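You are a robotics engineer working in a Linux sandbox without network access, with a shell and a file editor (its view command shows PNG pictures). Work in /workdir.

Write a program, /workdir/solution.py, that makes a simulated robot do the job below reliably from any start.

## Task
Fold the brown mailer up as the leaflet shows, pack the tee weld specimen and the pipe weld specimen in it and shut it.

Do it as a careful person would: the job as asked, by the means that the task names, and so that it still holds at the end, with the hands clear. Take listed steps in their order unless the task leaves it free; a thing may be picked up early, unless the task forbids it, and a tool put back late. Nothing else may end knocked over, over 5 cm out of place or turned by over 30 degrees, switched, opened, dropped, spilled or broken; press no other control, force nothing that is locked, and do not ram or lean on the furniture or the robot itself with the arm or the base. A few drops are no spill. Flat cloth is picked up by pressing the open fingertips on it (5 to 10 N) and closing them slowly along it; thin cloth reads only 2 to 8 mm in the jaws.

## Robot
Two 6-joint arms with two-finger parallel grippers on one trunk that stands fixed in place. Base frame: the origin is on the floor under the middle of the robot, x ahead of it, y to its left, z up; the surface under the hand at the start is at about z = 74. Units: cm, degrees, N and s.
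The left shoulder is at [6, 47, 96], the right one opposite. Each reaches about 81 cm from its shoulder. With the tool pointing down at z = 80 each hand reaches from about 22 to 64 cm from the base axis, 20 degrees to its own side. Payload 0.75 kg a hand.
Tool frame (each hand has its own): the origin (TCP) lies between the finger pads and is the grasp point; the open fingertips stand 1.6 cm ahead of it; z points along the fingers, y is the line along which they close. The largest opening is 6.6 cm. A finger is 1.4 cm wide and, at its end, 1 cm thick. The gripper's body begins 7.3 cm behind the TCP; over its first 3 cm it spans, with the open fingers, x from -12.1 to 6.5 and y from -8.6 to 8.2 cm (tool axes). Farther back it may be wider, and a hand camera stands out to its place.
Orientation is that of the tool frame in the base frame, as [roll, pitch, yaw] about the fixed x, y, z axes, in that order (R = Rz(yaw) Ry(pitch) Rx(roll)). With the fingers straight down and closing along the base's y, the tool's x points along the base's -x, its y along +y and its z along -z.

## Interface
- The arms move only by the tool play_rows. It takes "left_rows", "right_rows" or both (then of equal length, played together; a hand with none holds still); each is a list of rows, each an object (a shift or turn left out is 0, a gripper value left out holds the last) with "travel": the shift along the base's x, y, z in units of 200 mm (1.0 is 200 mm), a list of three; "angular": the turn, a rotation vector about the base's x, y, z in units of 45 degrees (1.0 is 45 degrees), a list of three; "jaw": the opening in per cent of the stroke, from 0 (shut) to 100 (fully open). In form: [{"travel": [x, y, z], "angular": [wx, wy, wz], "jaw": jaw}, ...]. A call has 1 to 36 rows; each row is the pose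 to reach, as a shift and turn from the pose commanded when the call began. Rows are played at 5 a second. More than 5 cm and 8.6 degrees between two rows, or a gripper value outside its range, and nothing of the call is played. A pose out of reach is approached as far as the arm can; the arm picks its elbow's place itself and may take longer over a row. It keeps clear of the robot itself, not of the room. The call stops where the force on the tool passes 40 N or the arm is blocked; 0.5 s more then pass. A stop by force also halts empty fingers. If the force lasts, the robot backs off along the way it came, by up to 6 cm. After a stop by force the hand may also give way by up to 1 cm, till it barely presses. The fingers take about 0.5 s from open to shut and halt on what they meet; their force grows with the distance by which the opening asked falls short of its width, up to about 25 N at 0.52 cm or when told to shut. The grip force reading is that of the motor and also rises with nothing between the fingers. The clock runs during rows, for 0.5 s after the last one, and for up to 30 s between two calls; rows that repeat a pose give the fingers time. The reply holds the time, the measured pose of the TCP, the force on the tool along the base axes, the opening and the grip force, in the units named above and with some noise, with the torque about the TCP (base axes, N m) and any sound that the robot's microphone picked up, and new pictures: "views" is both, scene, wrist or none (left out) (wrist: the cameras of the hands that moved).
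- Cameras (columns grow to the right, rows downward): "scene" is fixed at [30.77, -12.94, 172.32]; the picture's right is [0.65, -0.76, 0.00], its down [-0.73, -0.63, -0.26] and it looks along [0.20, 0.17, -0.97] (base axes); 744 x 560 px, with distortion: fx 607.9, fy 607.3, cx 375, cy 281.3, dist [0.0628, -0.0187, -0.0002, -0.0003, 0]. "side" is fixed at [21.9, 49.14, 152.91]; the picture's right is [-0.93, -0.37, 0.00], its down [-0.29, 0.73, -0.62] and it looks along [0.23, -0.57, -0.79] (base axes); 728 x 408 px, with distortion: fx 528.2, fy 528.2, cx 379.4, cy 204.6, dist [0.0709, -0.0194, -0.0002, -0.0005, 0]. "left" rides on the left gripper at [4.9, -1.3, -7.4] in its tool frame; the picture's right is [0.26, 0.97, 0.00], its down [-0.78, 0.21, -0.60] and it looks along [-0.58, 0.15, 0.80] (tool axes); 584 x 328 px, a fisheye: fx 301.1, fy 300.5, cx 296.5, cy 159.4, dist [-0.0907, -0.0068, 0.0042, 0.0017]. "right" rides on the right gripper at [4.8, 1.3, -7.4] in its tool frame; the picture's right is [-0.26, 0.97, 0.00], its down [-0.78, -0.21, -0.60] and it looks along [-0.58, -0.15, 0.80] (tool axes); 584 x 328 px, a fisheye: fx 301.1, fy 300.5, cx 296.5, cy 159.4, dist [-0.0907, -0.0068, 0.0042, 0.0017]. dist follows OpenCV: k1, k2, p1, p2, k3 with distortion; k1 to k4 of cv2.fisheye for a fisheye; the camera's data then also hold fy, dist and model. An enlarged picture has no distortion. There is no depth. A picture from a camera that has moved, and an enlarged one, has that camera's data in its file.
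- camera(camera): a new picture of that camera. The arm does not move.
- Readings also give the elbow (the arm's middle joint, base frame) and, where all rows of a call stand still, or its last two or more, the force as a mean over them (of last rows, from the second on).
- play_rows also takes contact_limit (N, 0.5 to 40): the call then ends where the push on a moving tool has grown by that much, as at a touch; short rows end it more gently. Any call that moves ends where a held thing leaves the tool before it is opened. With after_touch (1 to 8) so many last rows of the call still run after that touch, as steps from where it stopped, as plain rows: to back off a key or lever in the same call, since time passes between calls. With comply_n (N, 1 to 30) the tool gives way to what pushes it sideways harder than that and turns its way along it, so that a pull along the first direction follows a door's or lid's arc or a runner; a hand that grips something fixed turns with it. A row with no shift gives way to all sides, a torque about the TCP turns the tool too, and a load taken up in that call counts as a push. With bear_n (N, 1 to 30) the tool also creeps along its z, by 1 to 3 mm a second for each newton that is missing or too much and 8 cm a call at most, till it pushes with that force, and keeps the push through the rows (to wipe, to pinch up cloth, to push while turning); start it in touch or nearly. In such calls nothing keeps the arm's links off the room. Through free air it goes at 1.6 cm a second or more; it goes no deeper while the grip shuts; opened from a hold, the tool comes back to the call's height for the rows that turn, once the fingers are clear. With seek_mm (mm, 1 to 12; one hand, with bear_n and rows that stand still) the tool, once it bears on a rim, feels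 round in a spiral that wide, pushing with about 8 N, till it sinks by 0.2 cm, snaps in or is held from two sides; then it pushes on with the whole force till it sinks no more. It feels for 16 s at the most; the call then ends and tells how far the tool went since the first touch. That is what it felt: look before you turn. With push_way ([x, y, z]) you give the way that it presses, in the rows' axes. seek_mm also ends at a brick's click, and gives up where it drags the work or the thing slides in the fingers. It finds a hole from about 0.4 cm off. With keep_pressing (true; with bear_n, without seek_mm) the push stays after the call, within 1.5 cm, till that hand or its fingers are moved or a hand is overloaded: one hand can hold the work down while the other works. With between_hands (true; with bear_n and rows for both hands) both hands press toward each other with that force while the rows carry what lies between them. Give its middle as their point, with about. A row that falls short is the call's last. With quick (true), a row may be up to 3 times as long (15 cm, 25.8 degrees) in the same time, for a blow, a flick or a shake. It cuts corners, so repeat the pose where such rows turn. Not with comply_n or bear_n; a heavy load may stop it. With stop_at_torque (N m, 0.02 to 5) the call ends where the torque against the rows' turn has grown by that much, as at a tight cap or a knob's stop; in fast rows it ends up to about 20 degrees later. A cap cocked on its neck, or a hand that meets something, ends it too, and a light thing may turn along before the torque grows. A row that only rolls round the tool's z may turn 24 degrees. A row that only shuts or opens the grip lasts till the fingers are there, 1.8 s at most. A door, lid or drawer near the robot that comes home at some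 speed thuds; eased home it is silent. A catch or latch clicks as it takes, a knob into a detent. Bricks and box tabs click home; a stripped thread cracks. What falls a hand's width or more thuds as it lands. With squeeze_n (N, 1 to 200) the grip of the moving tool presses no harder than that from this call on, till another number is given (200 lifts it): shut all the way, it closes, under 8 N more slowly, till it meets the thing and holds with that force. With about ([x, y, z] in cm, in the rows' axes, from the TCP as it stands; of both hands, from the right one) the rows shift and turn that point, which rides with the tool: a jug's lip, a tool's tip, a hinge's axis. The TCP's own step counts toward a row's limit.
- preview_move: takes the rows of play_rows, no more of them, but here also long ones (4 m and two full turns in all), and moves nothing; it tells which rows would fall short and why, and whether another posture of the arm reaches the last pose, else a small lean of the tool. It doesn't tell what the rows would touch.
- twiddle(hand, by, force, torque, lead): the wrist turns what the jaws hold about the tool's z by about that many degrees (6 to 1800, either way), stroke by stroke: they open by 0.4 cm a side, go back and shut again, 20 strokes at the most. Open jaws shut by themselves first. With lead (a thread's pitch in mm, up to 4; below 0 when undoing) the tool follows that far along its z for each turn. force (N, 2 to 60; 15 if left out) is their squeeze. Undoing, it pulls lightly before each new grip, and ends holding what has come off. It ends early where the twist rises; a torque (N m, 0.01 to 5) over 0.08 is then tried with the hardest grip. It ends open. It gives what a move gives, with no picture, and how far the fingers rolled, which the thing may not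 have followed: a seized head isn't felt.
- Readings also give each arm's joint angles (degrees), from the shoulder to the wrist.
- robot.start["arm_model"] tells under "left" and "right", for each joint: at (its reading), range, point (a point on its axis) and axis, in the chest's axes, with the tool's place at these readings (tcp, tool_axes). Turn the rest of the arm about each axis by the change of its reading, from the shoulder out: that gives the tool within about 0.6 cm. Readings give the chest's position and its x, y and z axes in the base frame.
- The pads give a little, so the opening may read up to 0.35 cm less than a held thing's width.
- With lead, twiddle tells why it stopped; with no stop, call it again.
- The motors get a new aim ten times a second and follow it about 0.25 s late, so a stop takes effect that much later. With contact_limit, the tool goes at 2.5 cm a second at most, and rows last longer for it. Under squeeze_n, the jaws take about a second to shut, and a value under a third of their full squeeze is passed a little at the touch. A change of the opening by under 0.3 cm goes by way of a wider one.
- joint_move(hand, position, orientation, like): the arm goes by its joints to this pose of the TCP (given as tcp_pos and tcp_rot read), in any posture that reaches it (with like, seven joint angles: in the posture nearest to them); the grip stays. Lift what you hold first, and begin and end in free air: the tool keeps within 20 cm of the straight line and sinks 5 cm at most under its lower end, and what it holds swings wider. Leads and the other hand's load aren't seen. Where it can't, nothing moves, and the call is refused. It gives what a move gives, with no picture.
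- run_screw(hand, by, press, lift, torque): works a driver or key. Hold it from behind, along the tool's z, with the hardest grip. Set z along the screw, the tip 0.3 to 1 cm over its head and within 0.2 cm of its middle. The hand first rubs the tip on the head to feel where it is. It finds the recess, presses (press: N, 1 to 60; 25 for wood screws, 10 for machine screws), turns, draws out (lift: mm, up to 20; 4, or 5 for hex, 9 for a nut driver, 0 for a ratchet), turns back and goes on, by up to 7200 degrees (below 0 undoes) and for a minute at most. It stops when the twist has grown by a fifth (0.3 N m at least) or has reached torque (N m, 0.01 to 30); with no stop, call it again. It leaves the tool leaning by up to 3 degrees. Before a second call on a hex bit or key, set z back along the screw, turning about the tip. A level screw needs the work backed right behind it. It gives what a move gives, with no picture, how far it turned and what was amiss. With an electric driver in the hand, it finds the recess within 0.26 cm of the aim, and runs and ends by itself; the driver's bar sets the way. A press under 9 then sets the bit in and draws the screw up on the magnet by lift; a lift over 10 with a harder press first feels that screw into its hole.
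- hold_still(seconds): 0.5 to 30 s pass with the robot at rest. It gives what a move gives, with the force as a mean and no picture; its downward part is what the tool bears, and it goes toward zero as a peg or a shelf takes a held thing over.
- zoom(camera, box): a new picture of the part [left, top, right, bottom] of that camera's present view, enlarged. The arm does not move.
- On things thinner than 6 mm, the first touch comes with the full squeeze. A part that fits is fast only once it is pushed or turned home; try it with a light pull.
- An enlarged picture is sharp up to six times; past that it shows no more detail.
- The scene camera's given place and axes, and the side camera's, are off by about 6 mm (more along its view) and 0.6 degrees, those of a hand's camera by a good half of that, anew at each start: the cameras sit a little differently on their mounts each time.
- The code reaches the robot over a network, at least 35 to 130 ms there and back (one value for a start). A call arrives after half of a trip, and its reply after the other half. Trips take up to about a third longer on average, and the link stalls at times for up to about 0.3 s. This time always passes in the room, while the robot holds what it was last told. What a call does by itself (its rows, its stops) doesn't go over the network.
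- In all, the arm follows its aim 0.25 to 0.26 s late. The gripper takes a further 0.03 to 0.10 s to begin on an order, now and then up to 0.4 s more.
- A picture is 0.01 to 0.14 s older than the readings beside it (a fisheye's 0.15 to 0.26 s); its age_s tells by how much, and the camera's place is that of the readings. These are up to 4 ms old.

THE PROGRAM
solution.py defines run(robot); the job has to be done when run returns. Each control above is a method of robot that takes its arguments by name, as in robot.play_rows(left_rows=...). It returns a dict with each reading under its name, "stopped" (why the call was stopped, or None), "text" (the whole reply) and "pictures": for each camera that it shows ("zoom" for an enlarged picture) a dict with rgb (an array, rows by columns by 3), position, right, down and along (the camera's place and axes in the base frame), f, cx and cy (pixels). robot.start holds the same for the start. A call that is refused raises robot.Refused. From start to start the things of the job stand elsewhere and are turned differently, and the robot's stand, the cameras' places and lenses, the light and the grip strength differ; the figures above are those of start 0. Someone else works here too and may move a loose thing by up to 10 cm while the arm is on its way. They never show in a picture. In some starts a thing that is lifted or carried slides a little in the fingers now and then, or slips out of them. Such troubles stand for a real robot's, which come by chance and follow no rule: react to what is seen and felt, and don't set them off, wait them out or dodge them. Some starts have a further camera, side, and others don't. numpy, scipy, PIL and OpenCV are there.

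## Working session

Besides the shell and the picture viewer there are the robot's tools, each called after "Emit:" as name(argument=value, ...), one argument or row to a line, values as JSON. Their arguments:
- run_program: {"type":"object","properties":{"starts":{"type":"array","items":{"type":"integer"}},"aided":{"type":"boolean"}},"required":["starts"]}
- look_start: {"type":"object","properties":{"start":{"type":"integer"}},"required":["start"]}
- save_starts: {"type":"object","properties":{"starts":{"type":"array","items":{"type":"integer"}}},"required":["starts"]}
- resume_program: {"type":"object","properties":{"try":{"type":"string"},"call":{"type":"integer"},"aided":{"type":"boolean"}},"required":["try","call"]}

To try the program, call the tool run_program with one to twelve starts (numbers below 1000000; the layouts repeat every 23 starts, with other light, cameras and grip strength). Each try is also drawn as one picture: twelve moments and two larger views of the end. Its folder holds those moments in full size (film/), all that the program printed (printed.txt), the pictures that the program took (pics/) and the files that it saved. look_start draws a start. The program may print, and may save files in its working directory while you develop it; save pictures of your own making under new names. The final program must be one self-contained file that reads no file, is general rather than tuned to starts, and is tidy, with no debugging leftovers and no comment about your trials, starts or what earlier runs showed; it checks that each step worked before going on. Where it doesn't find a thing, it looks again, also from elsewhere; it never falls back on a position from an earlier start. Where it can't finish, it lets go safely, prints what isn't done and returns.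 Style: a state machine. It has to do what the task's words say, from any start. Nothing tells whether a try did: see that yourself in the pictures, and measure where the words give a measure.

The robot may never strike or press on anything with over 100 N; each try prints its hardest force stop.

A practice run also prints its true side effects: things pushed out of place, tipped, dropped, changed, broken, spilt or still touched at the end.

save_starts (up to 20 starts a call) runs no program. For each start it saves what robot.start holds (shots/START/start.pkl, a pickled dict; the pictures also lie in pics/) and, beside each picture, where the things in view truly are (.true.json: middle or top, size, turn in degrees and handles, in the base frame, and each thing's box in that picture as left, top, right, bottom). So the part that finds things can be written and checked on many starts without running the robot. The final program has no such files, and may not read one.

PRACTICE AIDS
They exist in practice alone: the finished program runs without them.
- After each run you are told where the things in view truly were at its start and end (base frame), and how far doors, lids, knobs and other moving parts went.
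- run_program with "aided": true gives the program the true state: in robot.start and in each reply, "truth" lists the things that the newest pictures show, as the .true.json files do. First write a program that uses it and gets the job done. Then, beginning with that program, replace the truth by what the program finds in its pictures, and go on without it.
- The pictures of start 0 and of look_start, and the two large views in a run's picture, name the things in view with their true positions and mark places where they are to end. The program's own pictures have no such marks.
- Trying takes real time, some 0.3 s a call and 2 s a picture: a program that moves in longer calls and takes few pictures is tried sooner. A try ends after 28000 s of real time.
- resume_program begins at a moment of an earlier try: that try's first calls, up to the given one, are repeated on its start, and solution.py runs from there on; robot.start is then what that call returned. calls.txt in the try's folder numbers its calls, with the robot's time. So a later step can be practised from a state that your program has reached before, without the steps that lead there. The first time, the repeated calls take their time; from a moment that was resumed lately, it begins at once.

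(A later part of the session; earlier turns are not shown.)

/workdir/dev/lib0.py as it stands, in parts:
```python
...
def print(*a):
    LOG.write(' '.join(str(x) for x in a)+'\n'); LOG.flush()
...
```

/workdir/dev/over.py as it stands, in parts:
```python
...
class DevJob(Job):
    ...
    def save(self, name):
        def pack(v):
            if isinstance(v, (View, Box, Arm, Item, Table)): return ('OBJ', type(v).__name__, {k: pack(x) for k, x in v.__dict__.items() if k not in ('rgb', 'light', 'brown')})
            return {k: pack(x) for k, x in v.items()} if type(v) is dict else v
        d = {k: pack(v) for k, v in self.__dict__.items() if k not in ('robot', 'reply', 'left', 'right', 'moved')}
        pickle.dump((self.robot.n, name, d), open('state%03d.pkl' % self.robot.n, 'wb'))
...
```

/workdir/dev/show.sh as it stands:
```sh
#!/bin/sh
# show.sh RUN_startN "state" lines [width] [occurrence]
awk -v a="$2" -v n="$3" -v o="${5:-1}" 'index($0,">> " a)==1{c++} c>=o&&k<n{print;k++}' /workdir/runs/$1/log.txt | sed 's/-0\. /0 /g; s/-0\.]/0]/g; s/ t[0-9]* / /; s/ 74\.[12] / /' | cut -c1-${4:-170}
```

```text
truly, at the end (base frame, cm): brown mailer middle [38.0, 0.4, 74.1], turned -90.0 degrees; tee weld specimen middle [38.9, -3.0, 75.1], turned 92.0 degrees; brown mailer inside top [38.4, 0.4, 74.3], turned -90.0 degrees; pipe weld specimen middle [37.8, 3.6, 75.1], turned -6.0 degrees; brown mailer left wall top middle [38.0, 9.4, 80.1], turned to 82.2 degrees (shut 90.0, open 0.0); brown mailer right wall top middle [37.9, -8.6, 80.1], turned to 82.6 degrees (shut 90.0, open 0.0); brown mailer left front ear middle [35.0, 9.4, 77.0], turned to 89.4 degrees (shut 90.0, open 0.0); brown mailer left outer wall middle [38.0, 9.7, 77.1], turned to 89.6 degrees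 (shut 90.0, open 0.0); brown mailer right front ear middle [35.0, -8.6, 77.0], turned to 89.4 degrees (shut 90.0, open 0.0); brown mailer left inner wall middle [38.0, 9.0, 77.3], turned to 97.1 degrees (shut 90.0, open 0.0); brown mailer left lid wing middle [38.1, 8.4, 77.7], turned to 95.4 degrees (shut 90.0, open 0.0); brown mailer right outer wall middle [37.9, -9.0, 77.1], turned to 89.6 degrees (shut 90.0, open 0.0); brown mailer right inner wall middle [37.9, -8.3, 77.3], turned to 96.6 degrees (shut 90.0, open 0.0); brown mailer right lid wing middle [38.0, -7.6, 77.7], turned to 95.7 degrees (shut 90.0, open 0.0); brown mailer left back ear middle [40.8, 9.4, 76.9], turned to 89.5 degrees (shut 90.0, open 0.0); brown mailer right back ear middle [40.8, -8.6, 76.9], turned to 89.5 degrees (shut 90.0, open 0.0)
truly, parts that move: brown mailer left wall top turns from 90 (shut) to 0 (open) degrees: -0 at the start, -0.8 to 99.2 on the way, 82.2 at the end; brown mailer left outer wall turns from 90 (shut) to 0 (open) degrees: -0 at the start, -0.1 to 90.4 on the way, 89.6 at the end; brown mailer left inner wall turns from 90 (shut) to 0 (open) degrees: -0 at the start, -0 to 110.6 on the way, 97.1 at the end; brown mailer right back ear turns from 90 (shut) to 0 (open) degrees: 0 at the start, -28.8 to 145 on the way, 89.5 at the end; brown mailer left back ear turns from 90 (shut) to 0 (open) degrees: 0 at the start, -28.8 to 146.1 on the way, 89.5 at the end; brown mailer right outer wall turns from 90 (shut) to 0 (open) degrees: -0 at the start, -0.1 to 90.4 on the way, 89.6 at the end; brown mailer right wall top turns from 90 (shut) to 0 (open) degrees: -0 at the start, -0.1 to 98.5 on the way, 82.6 at the end; brown mailer right inner wall turns from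 90 (shut) to 0 (open) degrees: -0 at the start, -0 to 108.8 on the way, 96.6 at the end

start 1006: the program ran to its end; ended at 1194 s after 553 calls; force stops 0; side effects: none; picture: runs/087_start1006/film.png
truly, at the start (base frame, cm): brown mailer middle [32.0, 1.5, 74.1], turned -92.0 degrees; tee weld specimen middle [46.1, -19.8, 74.8], turned 7.0 degrees; brown mailer inside top [32.4, 1.4, 74.3], turned -92.0 degrees; pipe weld specimen middle [53.6, 18.7, 74.8], turned -102.0 degrees; brown mailer right front ear middle [23.7, -9.5, 74.1], turned to -0.0 degrees (shut 90.0, open 0.0); brown mailer right outer wall middle [31.6, -10.8, 74.1], turned to -0.0 degrees (shut 90.0, open 0.0); brown mailer left front ear middle [24.4, 13.0, 74.1], turned to -0.0 degrees (shut 90.0, open 0.0); brown mailer right wall top middle [31.5, -14.1, 74.1], turned to -0.0 degrees (shut 90.0, open 0.0); brown mailer right inner wall middle [31.3, -17.3, 74.1], turned to -0.0 degrees (shut 90.0, open 0.0); brown mailer left outer wall middle [32.4, 13.8, 74.1], turned to -0.0 degrees (shut 90.0, open 0.0); brown mailer front wall middle [23.9, 1.7, 74.1], turned to 0.0 degrees (shut 90.0, open 0.0); brown mailer left wall top middle [32.5, 17.0, 74.1], turned to -0.0 degrees (shut 90.0, open 0.0); brown mailer left inner wall middle [32.7, 20.2, 74.1], turned to -0.0 degrees (shut 90.0, open 0.0); brown mailer right back ear middle [39.6, -10.1, 74.1], turned to 0.0 degrees (shut 90.0, open 0.0); brown mailer left back ear middle [40.3, 12.4, 74.1], turned to 0.0 degrees (shut 90.0, open 0.0); brown mailer back wall middle [40.1, 1.2, 74.1], turned to -0.0 degrees (shut 90.0, open 0.0)
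truly, at the end (base frame, cm): brown mailer middle [38.0, 0.9, 74.1], turned -88.0 degrees; tee weld specimen middle [37.1, -2.5, 75.1], turned -88.0 degrees; brown mailer inside top [38.4, 0.9, 74.3], turned -88.0 degrees; pipe weld specimen middle [36.9, 4.1, 75.1], turned -114.0 degrees; brown mailer left wall top middle [37.6, 9.9, 80.1], turned to 81.7 degrees (shut 90.0, open 0.0); brown mailer right wall top middle [38.3, -8.2, 80.1], turned to 85.7 degrees (shut 90.0, open 0.0); brown mailer left front ear middle [34.7, 9.7, 77.0], turned to 89.4 degrees (shut 90.0, open 0.0); brown mailer left outer wall middle [37.6, 10.2, 77.1], turned to 89.6 degrees (shut 90.0, open 0.0); brown mailer right front ear middle [35.4, -8.3, 77.0], turned to 89.4 degrees (shut 90.0, open 0.0); brown mailer left inner wall middle [37.6, 9.5, 77.3], turned to 97.5 degrees (shut 90.0, open 0.0); brown mailer left lid wing middle [37.8, 8.9, 77.7], turned to 93.1 degrees (shut 90.0, open 0.0); brown mailer right outer wall middle [38.3, -8.5, 77.1], turned to 89.5 degrees (shut 90.0, open 0.0); brown mailer right inner wall middle [38.3, -7.8, 77.2], turned to 93.6 degrees (shut 90.0, open 0.0); brown mailer right lid wing middle [38.4, -7.0, 77.7], turned to 98.2 degrees (shut 90.0, open 0.0); brown mailer left back ear middle [40.5, 10.0, 76.9], turned to 89.5 degrees (shut 90.0, open 0.0); brown mailer right back ear middle [41.2, -8.0, 76.9], turned to 89.5 degrees (shut 90.0, open 0.0)
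truly, parts that move: brown mailer right front ear turns from 90 (shut) to 0 (open) degrees: -0 at the start, -46.9 to 149.9 on the way, 89.4 at the end; brown mailer right outer wall turns from 90 (shut) to 0 (open) degrees: -0 at the start, -0 to 90.3 on the way, 89.5 at the end; brown mailer left front ear turns from 90 (shut) to 0 (open) degrees: -0 at the start, -46.9 to 148.7 on the way, 89.4 at the end; brown mailer right wall top turns from 90 (shut) to 0 (open) degrees: -0 at the start, -0 to 99.2 on the way, 85.7 at the end; brown mailer right inner wall turns from 90 (shut) to 0 (open) degrees: -0 at the start, -0 to 101.4 on the way, 93.6 at the end; brown mailer left outer wall turns from 90 (shut) to 0 (open) degrees: -0 at the start, -0.9 to 90.4 on the way, 89.6 at the end; brown mailer front wall turns from 90 (shut) to 0 (open) degrees: 0 at the start, 0 to 153.2 on the way, 89.2 at the end; brown mailer left wall top turns from 90 (shut) to 0 (open) degrees: -0 at the start, -0.7 to 99 on the way, 81.7 at the end

start 1007: the program ran to its end; ended at 1064 s after 502 calls; force stops 0; side effects: none; picture: runs/087_start1007/film.png
truly, at the start (base frame, cm): brown mailer middle [37.6, -4.7, 74.1], turned -118.0 degrees; tee weld specimen middle [63.3, -26.2, 74.8], turned -124.0 degrees; brown mailer inside top [38.0, -4.9, 74.3], turned -118.0 degrees; pipe weld specimen middle [61.0, 14.7, 74.8], turned -105.0 degrees; monitor power key middle [54.3, -74.4, 102.2], slid to -0.0 (shut 0.0, open 0.2); teaching monitor middle [37.7, -101.5, 121.9], turned to 0.0 degrees (shut -8.0, open 3.0); screen lift column middle [46.4, -104.7, 93.3], slid to -0.0 (shut -5.0, open 15.0); short square tube offcut middle [-8.0, 71.0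, 106.1], turned 180.0 degrees
truly, at the end (base frame, cm): brown mailer middle [36.4, 0.3, 74.1], turned -89.0 degrees; tee weld specimen middle [36.0, -3.0, 75.1], turned -179.0 degrees; brown mailer inside top [36.8, 0.3, 74.3], turned -89.0 degrees; pipe weld specimen middle [35.3, 3.7, 75.1], turned -119.0 degrees; brown mailer left wall top middle [36.2, 9.3, 80.1], turned to 81.9 degrees (shut 90.0, open 0.0); brown mailer right wall top middle [36.6, -8.7, 80.1], turned to 81.8 degrees (shut 90.0, open 0.0); brown mailer left front ear middle [33.3, 9.3, 77.0], turned to 89.4 degrees (shut 90.0, open 0.0); brown mailer left outer wall middle [36.2, 9.7, 77.1], turned to 89.6 degrees (shut 90.0, open 0.0); brown mailer left inner wall middle [36.2, 9.0, 77.3], turned to 97.3 degrees (shut 90.0, open 0.0); brown mailer left lid wing middle [36.3, 8.3, 77.7], turned to 96.4 degrees (shut 90.0, open 0.0); brown mailer right front ear middle [33.7, -8.8, 77.0], turned to 89.4 degrees (shut 90.0, open 0.0); brown mailer right outer wall middle [36.7, -9.0, 77.1], turned to 89.6 degrees (shut 90.0, open 0.0); brown mailer right inner wall middle [36.6, -8.3, 77.3], turned to 97.4 degrees (shut 90.0, open 0.0); brown mailer left back ear middle [39.0, 9.4, 76.9], turned to 89.5 degrees (shut 90.0, open 0.0); brown mailer right lid wing middle [36.7, -7.7, 77.7], turned to 95.8 degrees (shut 90.0, open 0.0); brown mailer right back ear middle [39.5, -8.6, 76.9], turned to 89.5 degrees (shut 90.0, open 0.0)
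truly, parts that move: monitor power key slides from 0 (shut) to 2 (open) mm: -0 at the start, -0 to -0 on the way, -0 at the end; teaching monitor turns from -8 (shut) to 3 (open) degrees: 0 at the start, 0 to 0 on the way, 0 at the end; screen lift column slides from -50 (shut) to 150 (open) mm: -0 at the start, -0 to -0 on the way, -0 at the end; brown mailer left front ear turns from 90 (shut) to 0 (open) degrees: -0 at the start, -33.8 to 148.4 on the way, 89.4 at the end; brown mailer left inner wall turns from 90 (shut) to 0 (open) degrees: -0 at the start, -0 to 109.6 on the way, 97.3 at the end; brown mailer left wall top turns from 90 (shut) to 0 (open) degrees: -0 at the start, -0.7 to 99 on the way, 81.9 at the end; brown mailer left outer wall turns from 90 (shut) to 0 (open) degrees: -0 at the start, -0.1 to 90.4 on the way, 89.6 at the end; brown mailer front wall turns from 90 (shut) to 0 (open) degrees: 0 at the start, 0 to 149.9 on the way, 89.2 at the end

start 1008: the program ran to its end; ended at 1100 s after 516 calls; force stops 0; side effects: none; picture: runs/087_start1008/film.png
truly, at the start (base frame, cm): brown mailer middle [30.4, -4.3, 74.1], turned -79.0 degrees; tee weld specimen middle [57.7, -27.1, 74.8], turned 175.0 degrees; brown mailer inside top [30.8, -4.3, 74.3], turned -79.0 degrees; pipe weld specimen middle [58.2, 26.0, 74.8], turned 164.0 degrees; monitor power key middle [49.2, -64.4, 102.2], slid to -0.0 (shut 0.0, open 0.2); screen lift column middle [41.3, -94.7, 93.3], slid to -0.0 (shut -5.0, open 15.0); teaching monitor middle [32.7, -91.5, 121.9], turned to 0.0 degrees (shut -8.0, open 3.0)
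truly, at the end (base frame, cm): brown mailer middle [38.0, 0.3, 74.1], turned -89.0 degrees; tee weld specimen middle [38.7, -3.2, 75.1], turned 91.0 degrees; brown mailer inside top [38.4, 0.3, 74.3], turned -89.0 degrees; pipe weld specimen middle [37.5, 3.6, 75.1], turned 150.0 degrees; brown mailer left wall top middle [37.9, 9.3, 80.1], turned to 83.0 degrees (shut 90.0, open 0.0); brown mailer right wall top middle [38.2, -8.7, 80.1], turned to 82.6 degrees (shut 90.0, open 0.0); brown mailer left front ear middle [35.0, 9.3, 77.0], turned to 89.4 degrees (shut 90.0, open 0.0); brown mailer left outer wall middle [37.9, 9.6, 77.1], turned to 89.6 degrees (shut 90.0, open 0.0); brown mailer left inner wall middle [37.9, 8.9, 77.3], turned to 96.2 degrees (shut 90.0, open 0.0); brown mailer left lid wing middle [38.1, 8.3, 77.7], turned to 95.4 degrees (shut 90.0, open 0.0); brown mailer right front ear middle [35.2, -8.8, 77.0], turned to 89.4 degrees (shut 90.0, open 0.0); brown mailer left back ear middle [40.8, 9.3, 76.9], turned to 89.5 degrees (shut 90.0, open 0.0); brown mailer right outer wall middle [38.2, -9.1, 77.1], turned to 89.6 degrees (shut 90.0, open 0.0); brown mailer right inner wall middle [38.1, -8.4, 77.3], turned to 96.6 degrees (shut 90.0, open 0.0); brown mailer right lid wing middle [38.3, -7.7, 77.7], turned to 96.5 degrees (shut 90.0, open 0.0); brown mailer right back ear middle [41.0, -8.7, 76.9], turned to 89.5 degrees (shut 90.0, open 0.0)
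truly, parts that move: monitor power key slides from 0 (shut) to 2 (open) mm: -0 at the start, -0 to -0 on the way, -0 at the end; screen lift column slides from -50 (shut) to 150 (open) mm: -0 at the start, -0 to -0 on the way, -0 at the end; teaching monitor turns from -8 (shut) to 3 (open) degrees: 0 at the start, 0 to 0 on the way, 0 at the end; brown mailer left inner wall turns from 90 (shut) to 0 (open) degrees: -0 at the start, -0 to 110.3 on the way, 96.2 at the end; brown mailer left wall top turns from 90 (shut) to 0 (open) degrees: -0 at the start, -0.8 to 99.3 on the way, 83 at the end; brown mailer left back ear turns from 90 (shut) to 0 (open) degrees: 0 at the start, -29 to 147.2 on the way, 89.5 at the end; brown mailer left outer wall turns from 90 (shut) to 0 (open) degrees: -0 at the start, -0.1 to 90.4 on the way, 89.6 at the end; brown mailer left lid wing turns from 90 (shut) to 0 (open) degrees: 0 at the start, 0 to 161.4 on the way, 95.4 at the end

start 1009: the program ran to its end; ended at 1007 s after 458 calls; force stops 0; side effects: none; picture: runs/087_start1009/film.png
truly, at the start (base frame, cm): brown mailer middle [33.4, -0.6, 74.1], turned -79.0 degrees; tee weld specimen middle [50.9, -30.0, 74.8], turned -18.0 degrees; brown mailer inside top [33.8, -0.5, 74.3], turned -79.0 degrees; pipe weld specimen middle [54.5, 23.5, 74.8], turned 116.0 degrees; brown mailer left outer wall middle [30.9, 11.5, 74.1], turned to -0.0 degrees (shut 90.0, open 0.0); brown mailer left back ear middle [38.9, 12.0, 74.1], turned to 0.0 degrees (shut 90.0, open 0.0); brown mailer left wall top middle [30.3, 14.7, 74.1], turned to -0.0 degrees (shut 90.0, open 0.0); brown mailer left inner wall middle [29.6, 17.8, 74.1], turned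 to -0.0 degrees (shut 90.0, open 0.0); brown mailer right front ear middle [27.8, -13.2, 74.1], turned to -0.0 degrees (shut 90.0, open 0.0); brown mailer right wall top middle [36.5, -15.9, 74.1], turned to -0.0 degrees (shut 90.0, open 0.0); brown mailer right outer wall middle [35.8, -12.6, 74.1], turned to -0.0 degrees (shut 90.0, open 0.0); brown mailer left front ear middle [23.3, 8.9, 74.1], turned to -0.0 degrees (shut 90.0, open 0.0); brown mailer right inner wall middle [37.1, -19.0, 74.1], turned to -0.0 degrees (shut 90.0, open 0.0); brown mailer back wall middle [41.3, 1.0, 74.1], turned to -0.0 degrees (shut 90.0, open 0.0); brown mailer left lid wing middle [47.1, 12.7, 74.1], turned to 0.0 degrees (shut 90.0, open 0.0); brown mailer front wall middle [25.5, -2.2, 74.1], turned to 0.0 degrees (shut 90.0, open 0.0)
truly, at the end (base frame, cm): brown mailer middle [36.0, 0.3, 74.1], turned -88.0 degrees; tee weld specimen middle [35.3, -3.0, 75.1], turned -88.0 degrees; brown mailer inside top [36.4, 0.3, 74.3], turned -88.0 degrees; pipe weld specimen middle [34.9, 3.7, 75.1], turned 104.0 degrees; brown mailer left wall top middle [35.7, 9.3, 80.1], turned to 83.7 degrees (shut 90.0, open 0.0); brown mailer right wall top middle [36.2, -8.7, 80.1], turned to 84.5 degrees (shut 90.0, open 0.0); brown mailer left front ear middle [32.8, 9.2, 77.0], turned to 89.4 degrees (shut 90.0, open 0.0); brown mailer left outer wall middle [35.7, 9.7, 77.1], turned to 89.6 degrees (shut 90.0, open 0.0); brown mailer left lid wing middle [35.9, 8.5, 77.7], turned to 89.1 degrees (shut 90.0, open 0.0); brown mailer left inner wall middle [35.7, 8.9, 77.3], turned to 95.5 degrees (shut 90.0, open 0.0); brown mailer right front ear middle [33.3, -8.8, 77.0], turned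 to 89.4 degrees (shut 90.0, open 0.0); brown mailer right outer wall middle [36.2, -9.0, 77.1], turned to 89.5 degrees (shut 90.0, open 0.0); brown mailer right inner wall middle [36.2, -8.3, 77.2], turned to 94.8 degrees (shut 90.0, open 0.0); brown mailer right lid wing middle [36.3, -7.7, 77.7], turned to 94.0 degrees (shut 90.0, open 0.0); brown mailer left back ear middle [38.6, 9.4, 76.9], turned to 89.5 degrees (shut 90.0, open 0.0); brown mailer right back ear middle [39.0, -8.6, 76.9], turned to 89.5 degrees (shut 90.0, open 0.0)
truly, parts that move: brown mailer left outer wall turns from 90 (shut) to 0 (open) degrees: -0 at the start, -0.1 to 90.4 on the way, 89.6 at the end; brown mailer left back ear turns from 90 (shut) to 0 (open) degrees: 0 at the start, -31.5 to 147.5 on the way, 89.5 at the end; brown mailer left wall top turns from 90 (shut) to 0 (open) degrees: -0 at the start, -0.8 to 99.3 on the way, 83.7 at the end; brown mailer left inner wall turns from 90 (shut) to 0 (open) degrees: -0 at the start, -0 to 110.3 on the way, 95.5 at the end; brown mailer right front ear turns from 90 (shut) to 0 (open) degrees: -0 at the start, -44.7 to 149.7 on the way, 89.4 at the end; brown mailer right wall top turns from 90 (shut) to 0 (open) degrees: -0 at the start, -0 to 99.3 on the way, 84.5 at the end; brown mailer right outer wall turns from 90 (shut) to 0 (open) degrees: -0 at the start, -0.1 to 90.3 on the way, 89.5 at the end; brown mailer left front ear turns from 90 (shut) to 0 (open) degrees: -0 at the start, -44.7 to 150.8 on the way, 89.4 at the end

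start 1010: the program ran to its end; ended at 1127 s after 530 calls; force stops 0; side effects: none; picture: runs/087_start1010/film.png
truly, at the start (base frame, cm): brown mailer middle [35.1, -12.9, 74.1], turned -73.0 degrees; tee weld specimen middle [52.8, -26.3, 74.8], turned -75.0 degrees; brown mailer inside top [35.5, -12.8, 74.3], turned -73.0 degrees; pipe weld specimen middle [49.8, 17.4, 74.8], turned 11.0 degrees; brown mailer left inner wall middle [29.7, 5.0, 74.1], turned to -0.0 degrees (shut 90.0, open 0.0); brown mailer left wall top middle [30.6, 2.0, 74.1], turned to -0.0 degrees (shut 90.0, open 0.0); brown mailer left outer wall middle [31.5, -1.2, 74.1], turned to -0.0 degrees (shut 90.0, open 0.0); brown mailer left back ear middle [39.5, 0.1, 74.1], turned to 0.0 degrees (shut 90.0, open 0.0); brown mailer right outer wall middle [38.7, -24.7, 74.1], turned to -0.0 degrees (shut 90.0, open 0.0); brown mailer right front ear middle [30.8, -26.0, 74.1], turned to -0.0 degrees (shut 90.0, open 0.0); brown mailer right wall top middle [39.7, -27.8, 74.1], turned to -0.0 degrees (shut 90.0, open 0.0); brown mailer right back ear middle [46.0, -21.4, 74.1], turned to 0.0 degrees (shut 90.0, open 0.0); brown mailer left lid wing middle [47.5, 1.6, 74.1], turned to 0.0 degrees (shut 90.0, open 0.0); brown mailer right inner wall middle [40.6, -30.9, 74.1], turned to -0.0 degrees (shut 90.0, open 0.0); brown mailer front wall middle [27.4, -15.3, 74.1], turned to 0.0 degrees (shut 90.0, open 0.0); brown mailer left front ear middle [24.2, -4.5, 74.1], turned to -0.0 degrees (shut 90.0, open 0.0)
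truly, at the end (base frame, cm): brown mailer middle [36.9, 0.7, 74.1], turned -91.0 degrees; tee weld specimen middle [36.5, -2.7, 75.1], turned 178.0 degrees; brown mailer inside top [37.3, 0.7, 74.3], turned -91.0 degrees; pipe weld specimen middle [36.4, 4.1, 75.1], turned -6.0 degrees; brown mailer left wall top middle [37.0, 9.7, 80.1], turned to 85.0 degrees (shut 90.0, open 0.0); brown mailer right wall top middle [36.7, -8.4, 80.1], turned to 81.1 degrees (shut 90.0, open 0.0); brown mailer left front ear middle [34.1, 9.7, 77.0], turned to 89.4 degrees (shut 90.0, open 0.0); brown mailer left outer wall middle [37.1, 10.0, 77.1], turned to 89.5 degrees (shut 90.0, open 0.0); brown mailer left lid wing middle [37.2, 8.9, 77.7], turned to 90.0 degrees (shut 90.0, open 0.0); brown mailer left inner wall middle [37.0, 9.3, 77.2], turned to 94.2 degrees (shut 90.0, open 0.0); brown mailer right front ear middle [33.7, -8.3, 77.0], turned to 89.4 degrees (shut 90.0, open 0.0); brown mailer right outer wall middle [36.7, -8.7, 77.1], turned to 89.6 degrees (shut 90.0, open 0.0); brown mailer left back ear middle [39.9, 9.6, 76.9], turned to 89.5 degrees (shut 90.0, open 0.0); brown mailer right lid wing middle [36.8, -7.6, 77.7], turned to 89.0 degrees (shut 90.0, open 0.0); brown mailer right inner wall middle [36.7, -8.0, 77.3], turned to 98.2 degrees (shut 90.0, open 0.0); brown mailer right back ear middle [39.5, -8.4, 76.9], turned to 89.5 degrees (shut 90.0, open 0.0)
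truly, parts that move: brown mailer left inner wall turns from 90 (shut) to 0 (open) degrees: -0 at the start, -0 to 110.6 on the way, 94.2 at the end; brown mailer left wall top turns from 90 (shut) to 0 (open) degrees: -0 at the start, -0.7 to 98.6 on the way, 85 at the end; brown mailer left outer wall turns from 90 (shut) to 0 (open) degrees: -0 at the start, -0.1 to 90.3 on the way, 89.5 at the end; brown mailer left back ear turns from 90 (shut) to 0 (open) degrees: 0 at the start, -30 to 144.5 on the way, 89.5 at the end; brown mailer right outer wall turns from 90 (shut) to 0 (open) degrees: -0 at the start, -0.1 to 90.1 on the way, 89.6 at the end; brown mailer right front ear turns from 90 (shut) to 0 (open) degrees: -0 at the start, -52.5 to 145.4 on the way, 89.4 at the end; brown mailer right wall top turns from 90 (shut) to 0 (open) degrees: -0 at the start, -0 to 98.5 on the way, 81.1 at the end; brown mailer right back ear turns from 90 (shut) to 0 (open) degrees: 0 at the start, -30 to 148.1 on the way, 89.5 at the end

start 1011: the program ran to its end; ended at 1105 s after 521 calls; force stops 0; side effects: none; picture: runs/087_start1011/film.png
truly, at the start (base frame, cm): brown mailer middle [33.3, 7.1, 74.1], turned -60.0 degrees; tee weld specimen middle [58.5, -15.6, 74.8], turned -97.0 degrees; brown mailer inside top [33.6, 7.3, 74.3], turned -60.0 degrees; pipe weld specimen middle [57.7, 33.9, 74.8], turned 127.0 degrees; monitor power key middle [49.3, -64.4, 102.2], slid to -0.0 (shut 0.0, open 0.2); brown mailer left lid wing middle [41.9, 24.1, 74.1], turned to 0.0 degrees (shut 90.0, open 0.0); brown mailer left back ear middle [34.4, 20.8, 74.1], turned to 0.0 degrees (shut 90.0, open 0.0); brown mailer lid middle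 [47.1, 15.2, 74.1], turned to -0.0 degrees (shut 90.0, open 0.0); brown mailer back wall middle [40.3, 11.2, 74.1], turned to -0.0 degrees (shut 90.0, open 0.0); brown mailer left outer wall middle [27.1, 17.7, 74.1], turned to -0.0 degrees (shut 90.0, open 0.0); brown mailer left wall top middle [25.4, 20.5, 74.1], turned to -0.0 degrees (shut 90.0, open 0.0); brown mailer tuck flap middle [53.6, 19.0, 74.1], turned to -0.0 degrees (shut 90.0, open 0.0); brown mailer left inner wall middle [23.8, 23.2, 74.1], turned to -0.0 degrees (shut 90.0, open 0.0); teaching monitor middle [32.7, -91.5, 121.9], turned to 0.0 degrees (shut -8.0, open 3.0); screen lift column middle [41.4, -94.7, 93.3], slid to -0.0 (shut -5.0, open 15.0); brown mailer left front ear middle [20.7, 12.7, 74.1], turned to -0.0 degrees (shut 90.0, open 0.0)
truly, at the end (base frame, cm): brown mailer middle [36.3, -0.1, 74.1], turned -91.0 degrees; tee weld specimen middle [36.3, -3.4, 75.1], turned -180.0 degrees; brown mailer inside top [36.7, -0.1, 74.3], turned -91.0 degrees; pipe weld specimen middle [35.5, 3.2, 75.1], turned 98.0 degrees; brown mailer left wall top middle [36.5, 9.0, 80.1], turned to 84.7 degrees (shut 90.0, open 0.0); brown mailer right wall top middle [36.1, -9.1, 80.1], turned to 83.7 degrees (shut 90.0, open 0.0); brown mailer left front ear middle [33.5, 9.0, 77.0], turned to 89.4 degrees (shut 90.0, open 0.0); brown mailer left outer wall middle [36.5, 9.3, 77.1], turned to 89.5 degrees (shut 90.0, open 0.0); brown mailer left lid wing middle [36.6, 8.2, 77.7], turned to 89.0 degrees (shut 90.0, open 0.0); brown mailer left inner wall middle [36.5, 8.6, 77.2], turned to 94.6 degrees (shut 90.0, open 0.0); brown mailer right front ear middle [33.1, -9.0, 77.0], turned to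 89.4 degrees (shut 90.0, open 0.0); brown mailer right outer wall middle [36.1, -9.4, 77.1], turned to 89.6 degrees (shut 90.0, open 0.0); brown mailer right inner wall middle [36.1, -8.7, 77.3], turned to 95.5 degrees (shut 90.0, open 0.0); brown mailer right lid wing middle [36.2, -8.1, 77.7], turned to 95.6 degrees (shut 90.0, open 0.0); brown mailer left back ear middle [39.3, 8.9, 76.9], turned to 89.5 degrees (shut 90.0, open 0.0); brown mailer right back ear middle [38.9, -9.1, 76.9], turned to 89.5 degrees (shut 90.0, open 0.0)
truly, parts that move: monitor power key slides from 0 (shut) to 2 (open) mm: -0 at the start, -0 to -0 on the way, -0 at the end; brown mailer left lid wing turns from 90 (shut) to 0 (open) degrees: 0 at the start, 0 to 160.3 on the way, 89 at the end; brown mailer left back ear turns from 90 (shut) to 0 (open) degrees: 0 at the start, -27.8 to 147.4 on the way, 89.5 at the end; brown mailer lid turns from 90 (shut) to 0 (open) degrees: -0 at the start, -0.7 to 91.4 on the way, 91.4 at the end; brown mailer back wall turns from 90 (shut) to 0 (open) degrees: -0 at the start, -0 to 148.2 on the way, 91.2 at the end; brown mailer left outer wall turns from 90 (shut) to 0 (open) degrees: -0 at the start, -0.1 to 90.4 on the way, 89.5 at the end; brown mailer left wall top turns from 90 (shut) to 0 (open) degrees: -0 at the start, -0.5 to 99.4 on the way, 84.7 at the end; brown mailer tuck flap turns from 90 (shut) to 0 (open) degrees: -0 at the start, -0.4 to 116 on the way, 88.1 at the end
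```

```bash
cd /workdir; cp solution.py w/solution_087.py
for d in runs/087_start*; do echo "$d printed: $(cat $d/printed.txt | head -3)"; done; ls runs/087_start1002; grep -n -i "force\|stopp" runs/087_start1002/calls.txt | head
cat > dev/ends.py <<'E'
import sys,glob
from PIL import Image, ImageDraw
ds=sorted(glob.glob(f'runs/{sys.argv[1]}_start*'))
W,H=640,225
sheet=Image.new('RGB',(W*3,H*((len(ds)+2)//3)))
for i,d in enumerate(ds):
    im=Image.open(d+'/film.png').convert('RGB').crop((0,550,1280,1000)).resize((W,H))
    ImageDraw.Draw(im).text((4,4),d[-9:],fill=(255,0,0)); sheet.paste(im,(W*(i%3),H*(i//3)))
sheet.save(f'w/ends_{sys.argv[1]}.png')
E
python3 dev/ends.py 087; ls runs/087_start1002/film; head -3 runs/087_start1002/calls.txt
```

```text
runs/087_start1000 printed: 
runs/087_start1001 printed: 
runs/087_start1002 printed: 
runs/087_start1003 printed: 
runs/087_start1004 printed: 
runs/087_start1005 printed: 
runs/087_start1006 printed: 
runs/087_start1007 printed: 
runs/087_start1008 printed: 
runs/087_start1009 printed: 
runs/087_start1010 printed: 
runs/087_start1011 printed: 
calls.txt
film
film.png
pics
printed.txt
solution.py
00_0s.png
01_39s.png
02_80s.png
03_114s.png
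04_171s.png
05_242s.png
06_346s.png
07_491s.png
08_678s.png
09_798s.png
10_937s.png
11_1092s.png
1 2.4 s joint_move
2 3.9 s joint_move
3 4.0 s camera
```

View /workdir/w/ends_087.png

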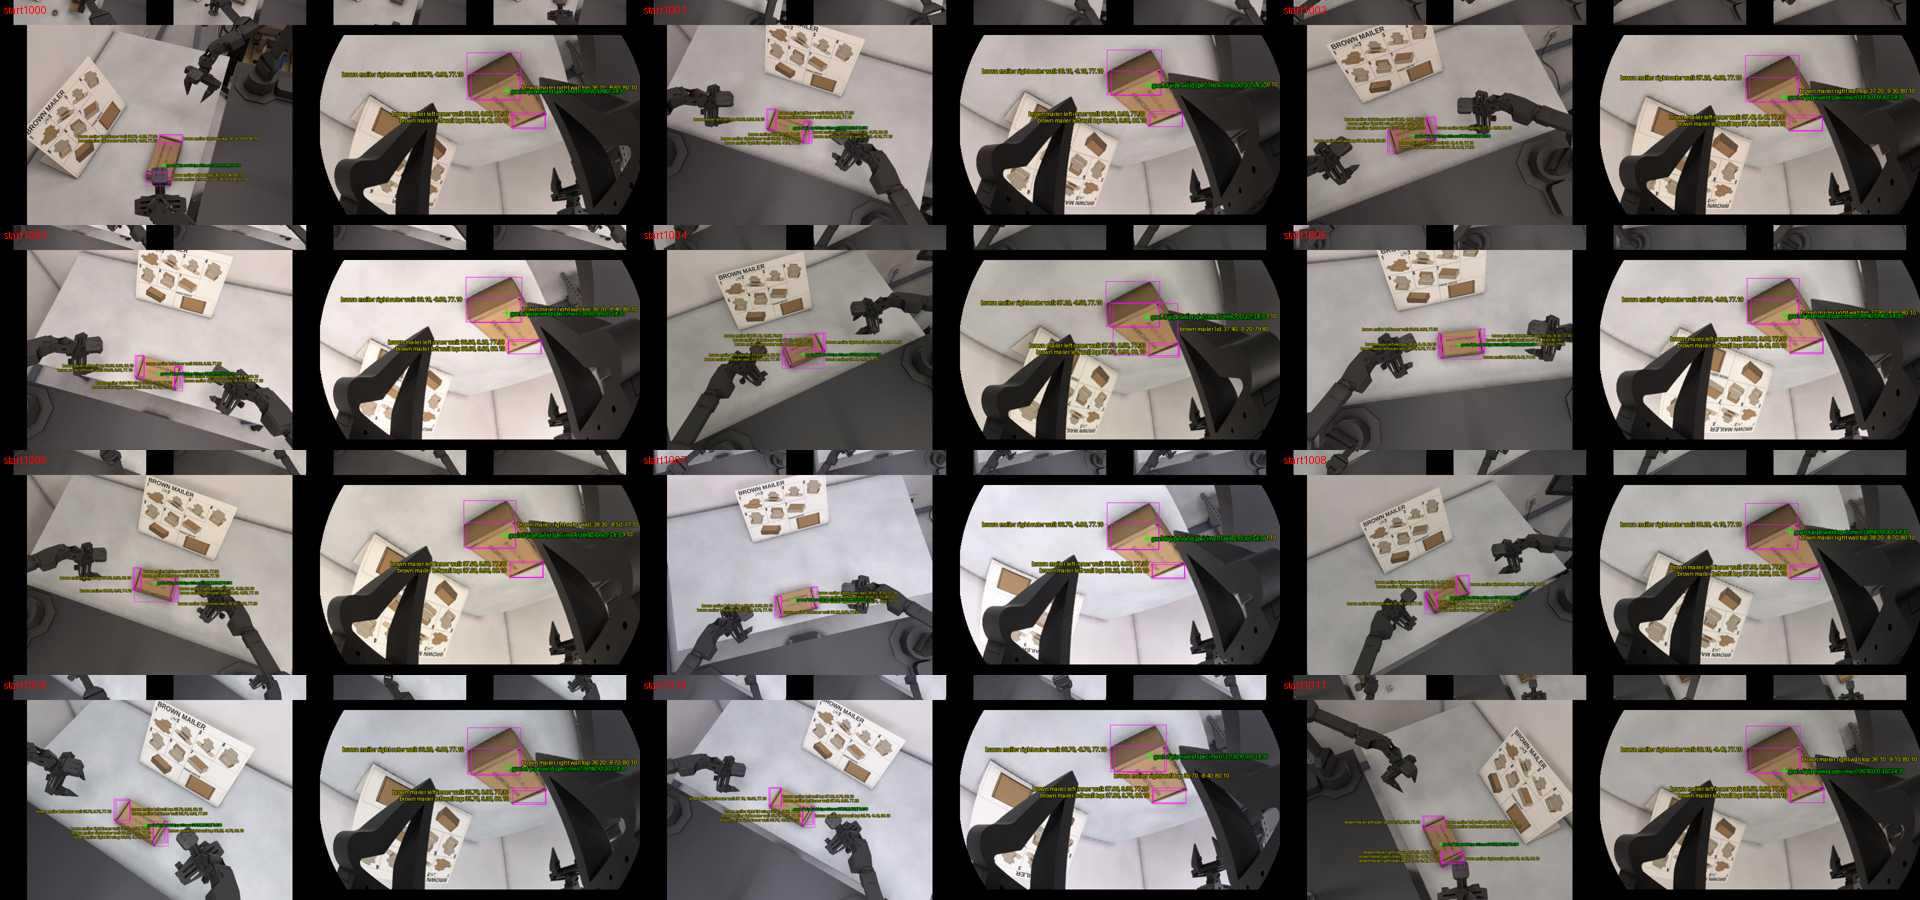

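```bash
cd /workdir && ls runs/087_start1002/pics | tail -8; python3 - <<'E'
L=[l.split() for l in open('/workdir/runs/087_start1002/calls.txt')]
for i,l in enumerate(L):
    if l[3]=='joint_move': print(' '.join(L[i-1]),'|',' '.join(l))
E
cat > dev/ends2.py <<'E'
import sys,glob,json,numpy as np
from PIL import Image, ImageDraw
ds=sorted(glob.glob(f'runs/{sys.argv[1]}_start*'))
W,H=480,300
sheet=Image.new('RGB',(W*4,H*((len(ds)+3)//4)))
for i,d in enumerate(ds):
    for k,c in enumerate(('left','right')):
        f=sorted(glob.glob(d+f'/pics/*_{c}.png'))[-1]
        im=Image.open(f).convert('RGB'); x0=(130,240)[k]
        sheet.paste(im.crop((x0,10,x0+200,260)).resize((W//2,H),Image.LANCZOS),(W*(i%4)+k*W//2,H*(i//4)))
    ImageDraw.Draw(sheet).text((W*(i%4)+4,H*(i//4)+4),d[-9:],fill=(255,0,0))
sheet.save(f'w/ends2_{sys.argv[1]}.png')
E
python3 dev/ends2.py 087
```

```text
547_zoom.json
547_zoom.png
570_left.json
570_left.png
571_right.json
571_right.png
572_zoom.json
572_zoom.png
518 1092.3 s zoom | 1 2.4 s joint_move
1 2.4 s joint_move | 2 3.9 s joint_move
106 166.7 s play_rows | 107 167.5 s joint_move
107 167.5 s joint_move | 108 168.3 s joint_move
330 699.7 s play_rows | 331 701.0 s joint_move
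```

View /workdir/w/ends2_087.png

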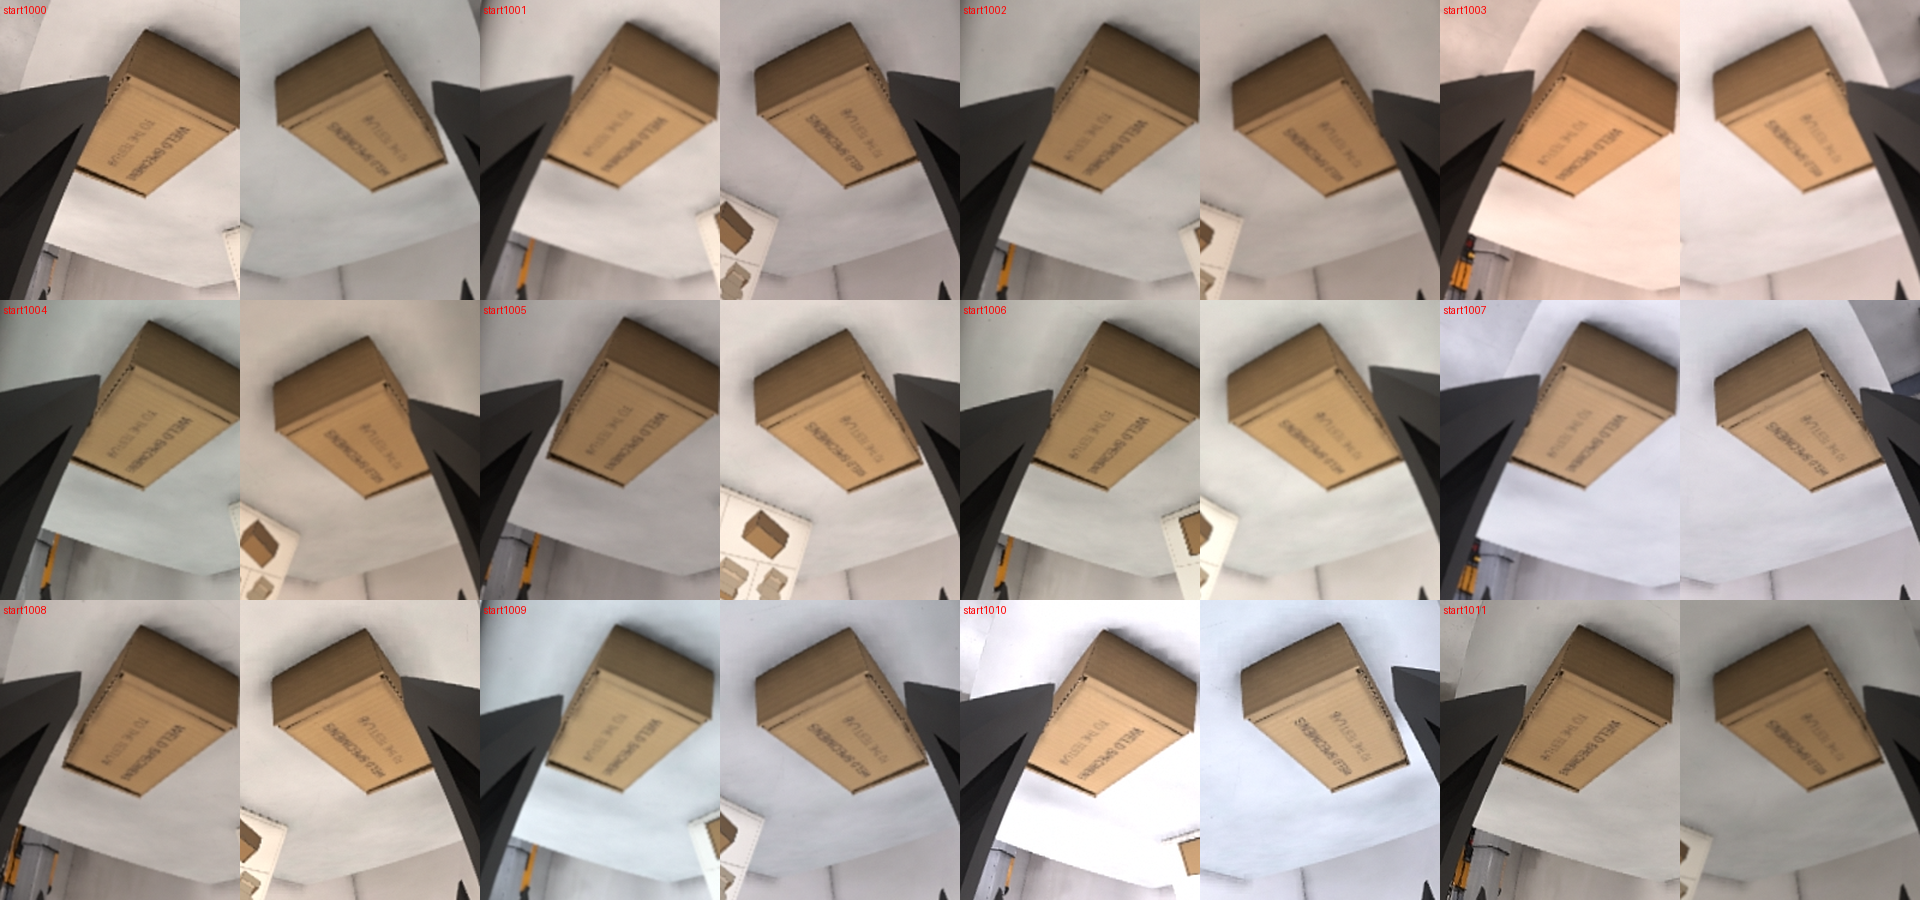

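```bash
cd /workdir && sed -n 86,116p runs/087_start1002/calls.txt | tr '\n' ';'; echo; dev/show.sh 086_start312 "raising a wing" 30 170 1; ls runs/087_start1002/pics | grep png | sed -n 22,50p | tr '\n' ' '
```

```text
86 131.1 s camera;87 132.0 s play_rows;88 133.0 s hold_still;89 134.2 s play_rows;90 135.4 s play_rows;91 136.6 s play_rows;92 138.2 s play_rows;93 140.7 s play_rows;94 141.9 s play_rows;95 143.9 s play_rows;96 146.3 s play_rows;97 147.9 s play_rows;98 153.3 s play_rows;99 156.6 s play_rows;100 158.1 s play_rows;101 159.1 s hold_still;102 160.3 s play_rows;103 161.5 s play_rows;104 162.7 s play_rows;105 164.3 s play_rows;106 166.7 s play_rows;107 167.5 s joint_move;108 168.3 s joint_move;109 170.9 s play_rows;110 173.5 s play_rows;111 176.8 s play_rows;112 178.1 s hold_still;113 178.2 s camera;114 178.2 s camera;115 178.4 s zoom;116 183.9 s play_rows;
>> raising a wing #112 t174
  peel_wing #113 l[-6.2 16.6 5.9] e[-0.2 -0.1 -0.1] g0.0 r[15.2 16.7 6.] e[0.2 0 0.] g0.0 |
  press #114 l[-6.2 16.5 1.2] e[-0.2 -0.2 -0.3] g0.0 |
  press #119 l[-6. 16.7 0.5] e[0.2 0.3 0.5] g0.0 |
  press #120 l[-6. 16.7 0.5] e[0.3 0.4 0.6] g0.0 |
  press #121 r[14.8 16.5 1.1] e[0.2 -0.2 -0.1] g0.0 |
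  press #124 r[14.6 16.5 0.1] e[0.1 0. 0.2] g0.0 |
  peel_wing #125 r[13.9 17.2 0.] e[1.3 0.5 0.2] g0.0 F27 l[-6.1 17.1 0.5] e[-0.2 0.7 0.6] g0.0 | box(34.3 -1.6 -92 0)
  creep #126 r[13.9 17.4 0.1] e[1.2 0.7 -0.2] g0.0 |
  creep #127 r[13.8 17.3 0.4] e[1.2 0.6 -0.4] g0.0 | wingR=4
  peel_wing #128 r[13.6 17.5 1.4] e[1.3 0.8 -0.5] g0.0 | box(34.6 -1.5 -92 0) wingR=14
  peel_wing #129 r[13.2 17.5 2.5] e[1.3 0.8 -0.3] g0.0 | wingR=30
  peel_wing #130 r[12.5 17.5 3.4] e[1. 0.8 -0.3] g0.0 | wingR=43
  peel_wing #131 r[11.8 17.5 4.2] e[0.8 0.8 0] g0.0 | wingR=52
  peel_wing #132 r[10.5 17.1 4.3] e[0.2 0.4 0.1] g0.0 | wingR=24
  peel_wing #133 r[9.1 16.9 4.2] e[-0.1 0.2 0] g0.0 |
  peel_wing #135 r[14. 16.9 9.] e[0 0.2 0.] g0.0 |
  peel_wing.rise #136 l[-5.7 16.2 3.6] e[0.1 -0.1 -0.3] g0.0 |
  look.travel #137 r[22.2 -3.6 19.1] e[0. 0. 0.1] g6.6 l[-21.7 -5.1 19.1] e[0.2 0.2 0.1] g6.6 |
LOOK #141 q[0.71] (34.7 -1.3 -92) wingR=25 | err
!! not reached: raising a wing
>> squaring the blank #141 t216
  drag #142 l[-14. 0.1 10.1] e[0. 0.1 0.1] g0.0 r[14. 0.1 9.9] e[0. 0.1 -0.1] g0.0 |
  press #143 l[-14. -0.1 1.3] e[0. -0.1 0.2] g0.0 r[14.1 0 1.2] e[0.1 0 0.1] g0.0 |
  press #146 l[-13.9 0.1 0.2] e[0.1 0.1 0.5] g0.0 F20 r[14.1 0 0.1] e[0.1 0 0.4] g0.0 |
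  press #147 r[14.1 0 0.1] e[0.1 0 0.6] g0.0 F19 (l F[-10. -8. 15.] e[0.1 0.1 0.5]) |
  drag #148 l[-15. -1.6 0.2] e[0.2 0.5 0.5] g0.0 r[13.3 -0.3 0.1] e[0.5 1.1 0.6] g0.0 | box(34.0 -0.8 -90 0)
  drag.rise #149 l[-13.9 0.1 9.6] e[0.1 0.1 -0.1] g0.0 r[13.9 0.1 9.5] e[-0.1 0.1 0] g0.0 |
  look.travel #150 r[21.9 -3.4 19.1] e[-0.1 0.1 0.1] g6.6 l[-21.9 -3.4 19.1] e[0.1 0.1 0.1] g6.6 |
LOOK #154 q[0.73] (34.1 -0.4 -90)  | err
066_right.png 070_right.png 074_right.png 077_right.png 081_right.png 083_zoom.png 087_scene.png 089_zoom.png 090_zoom.png 092_zoom.png 093_zoom.png 096_zoom.png 100_left.png 103_left.png 135_left.png 136_right.png 137_zoom.png 140_zoom.png 141_zoom.png 142_zoom.png 143_zoom.png 145_zoom.png 146_zoom.png 147_zoom.png 148_zoom.png 151_zoom.png 163_left.png 164_right.png 165_zoom.png 
```

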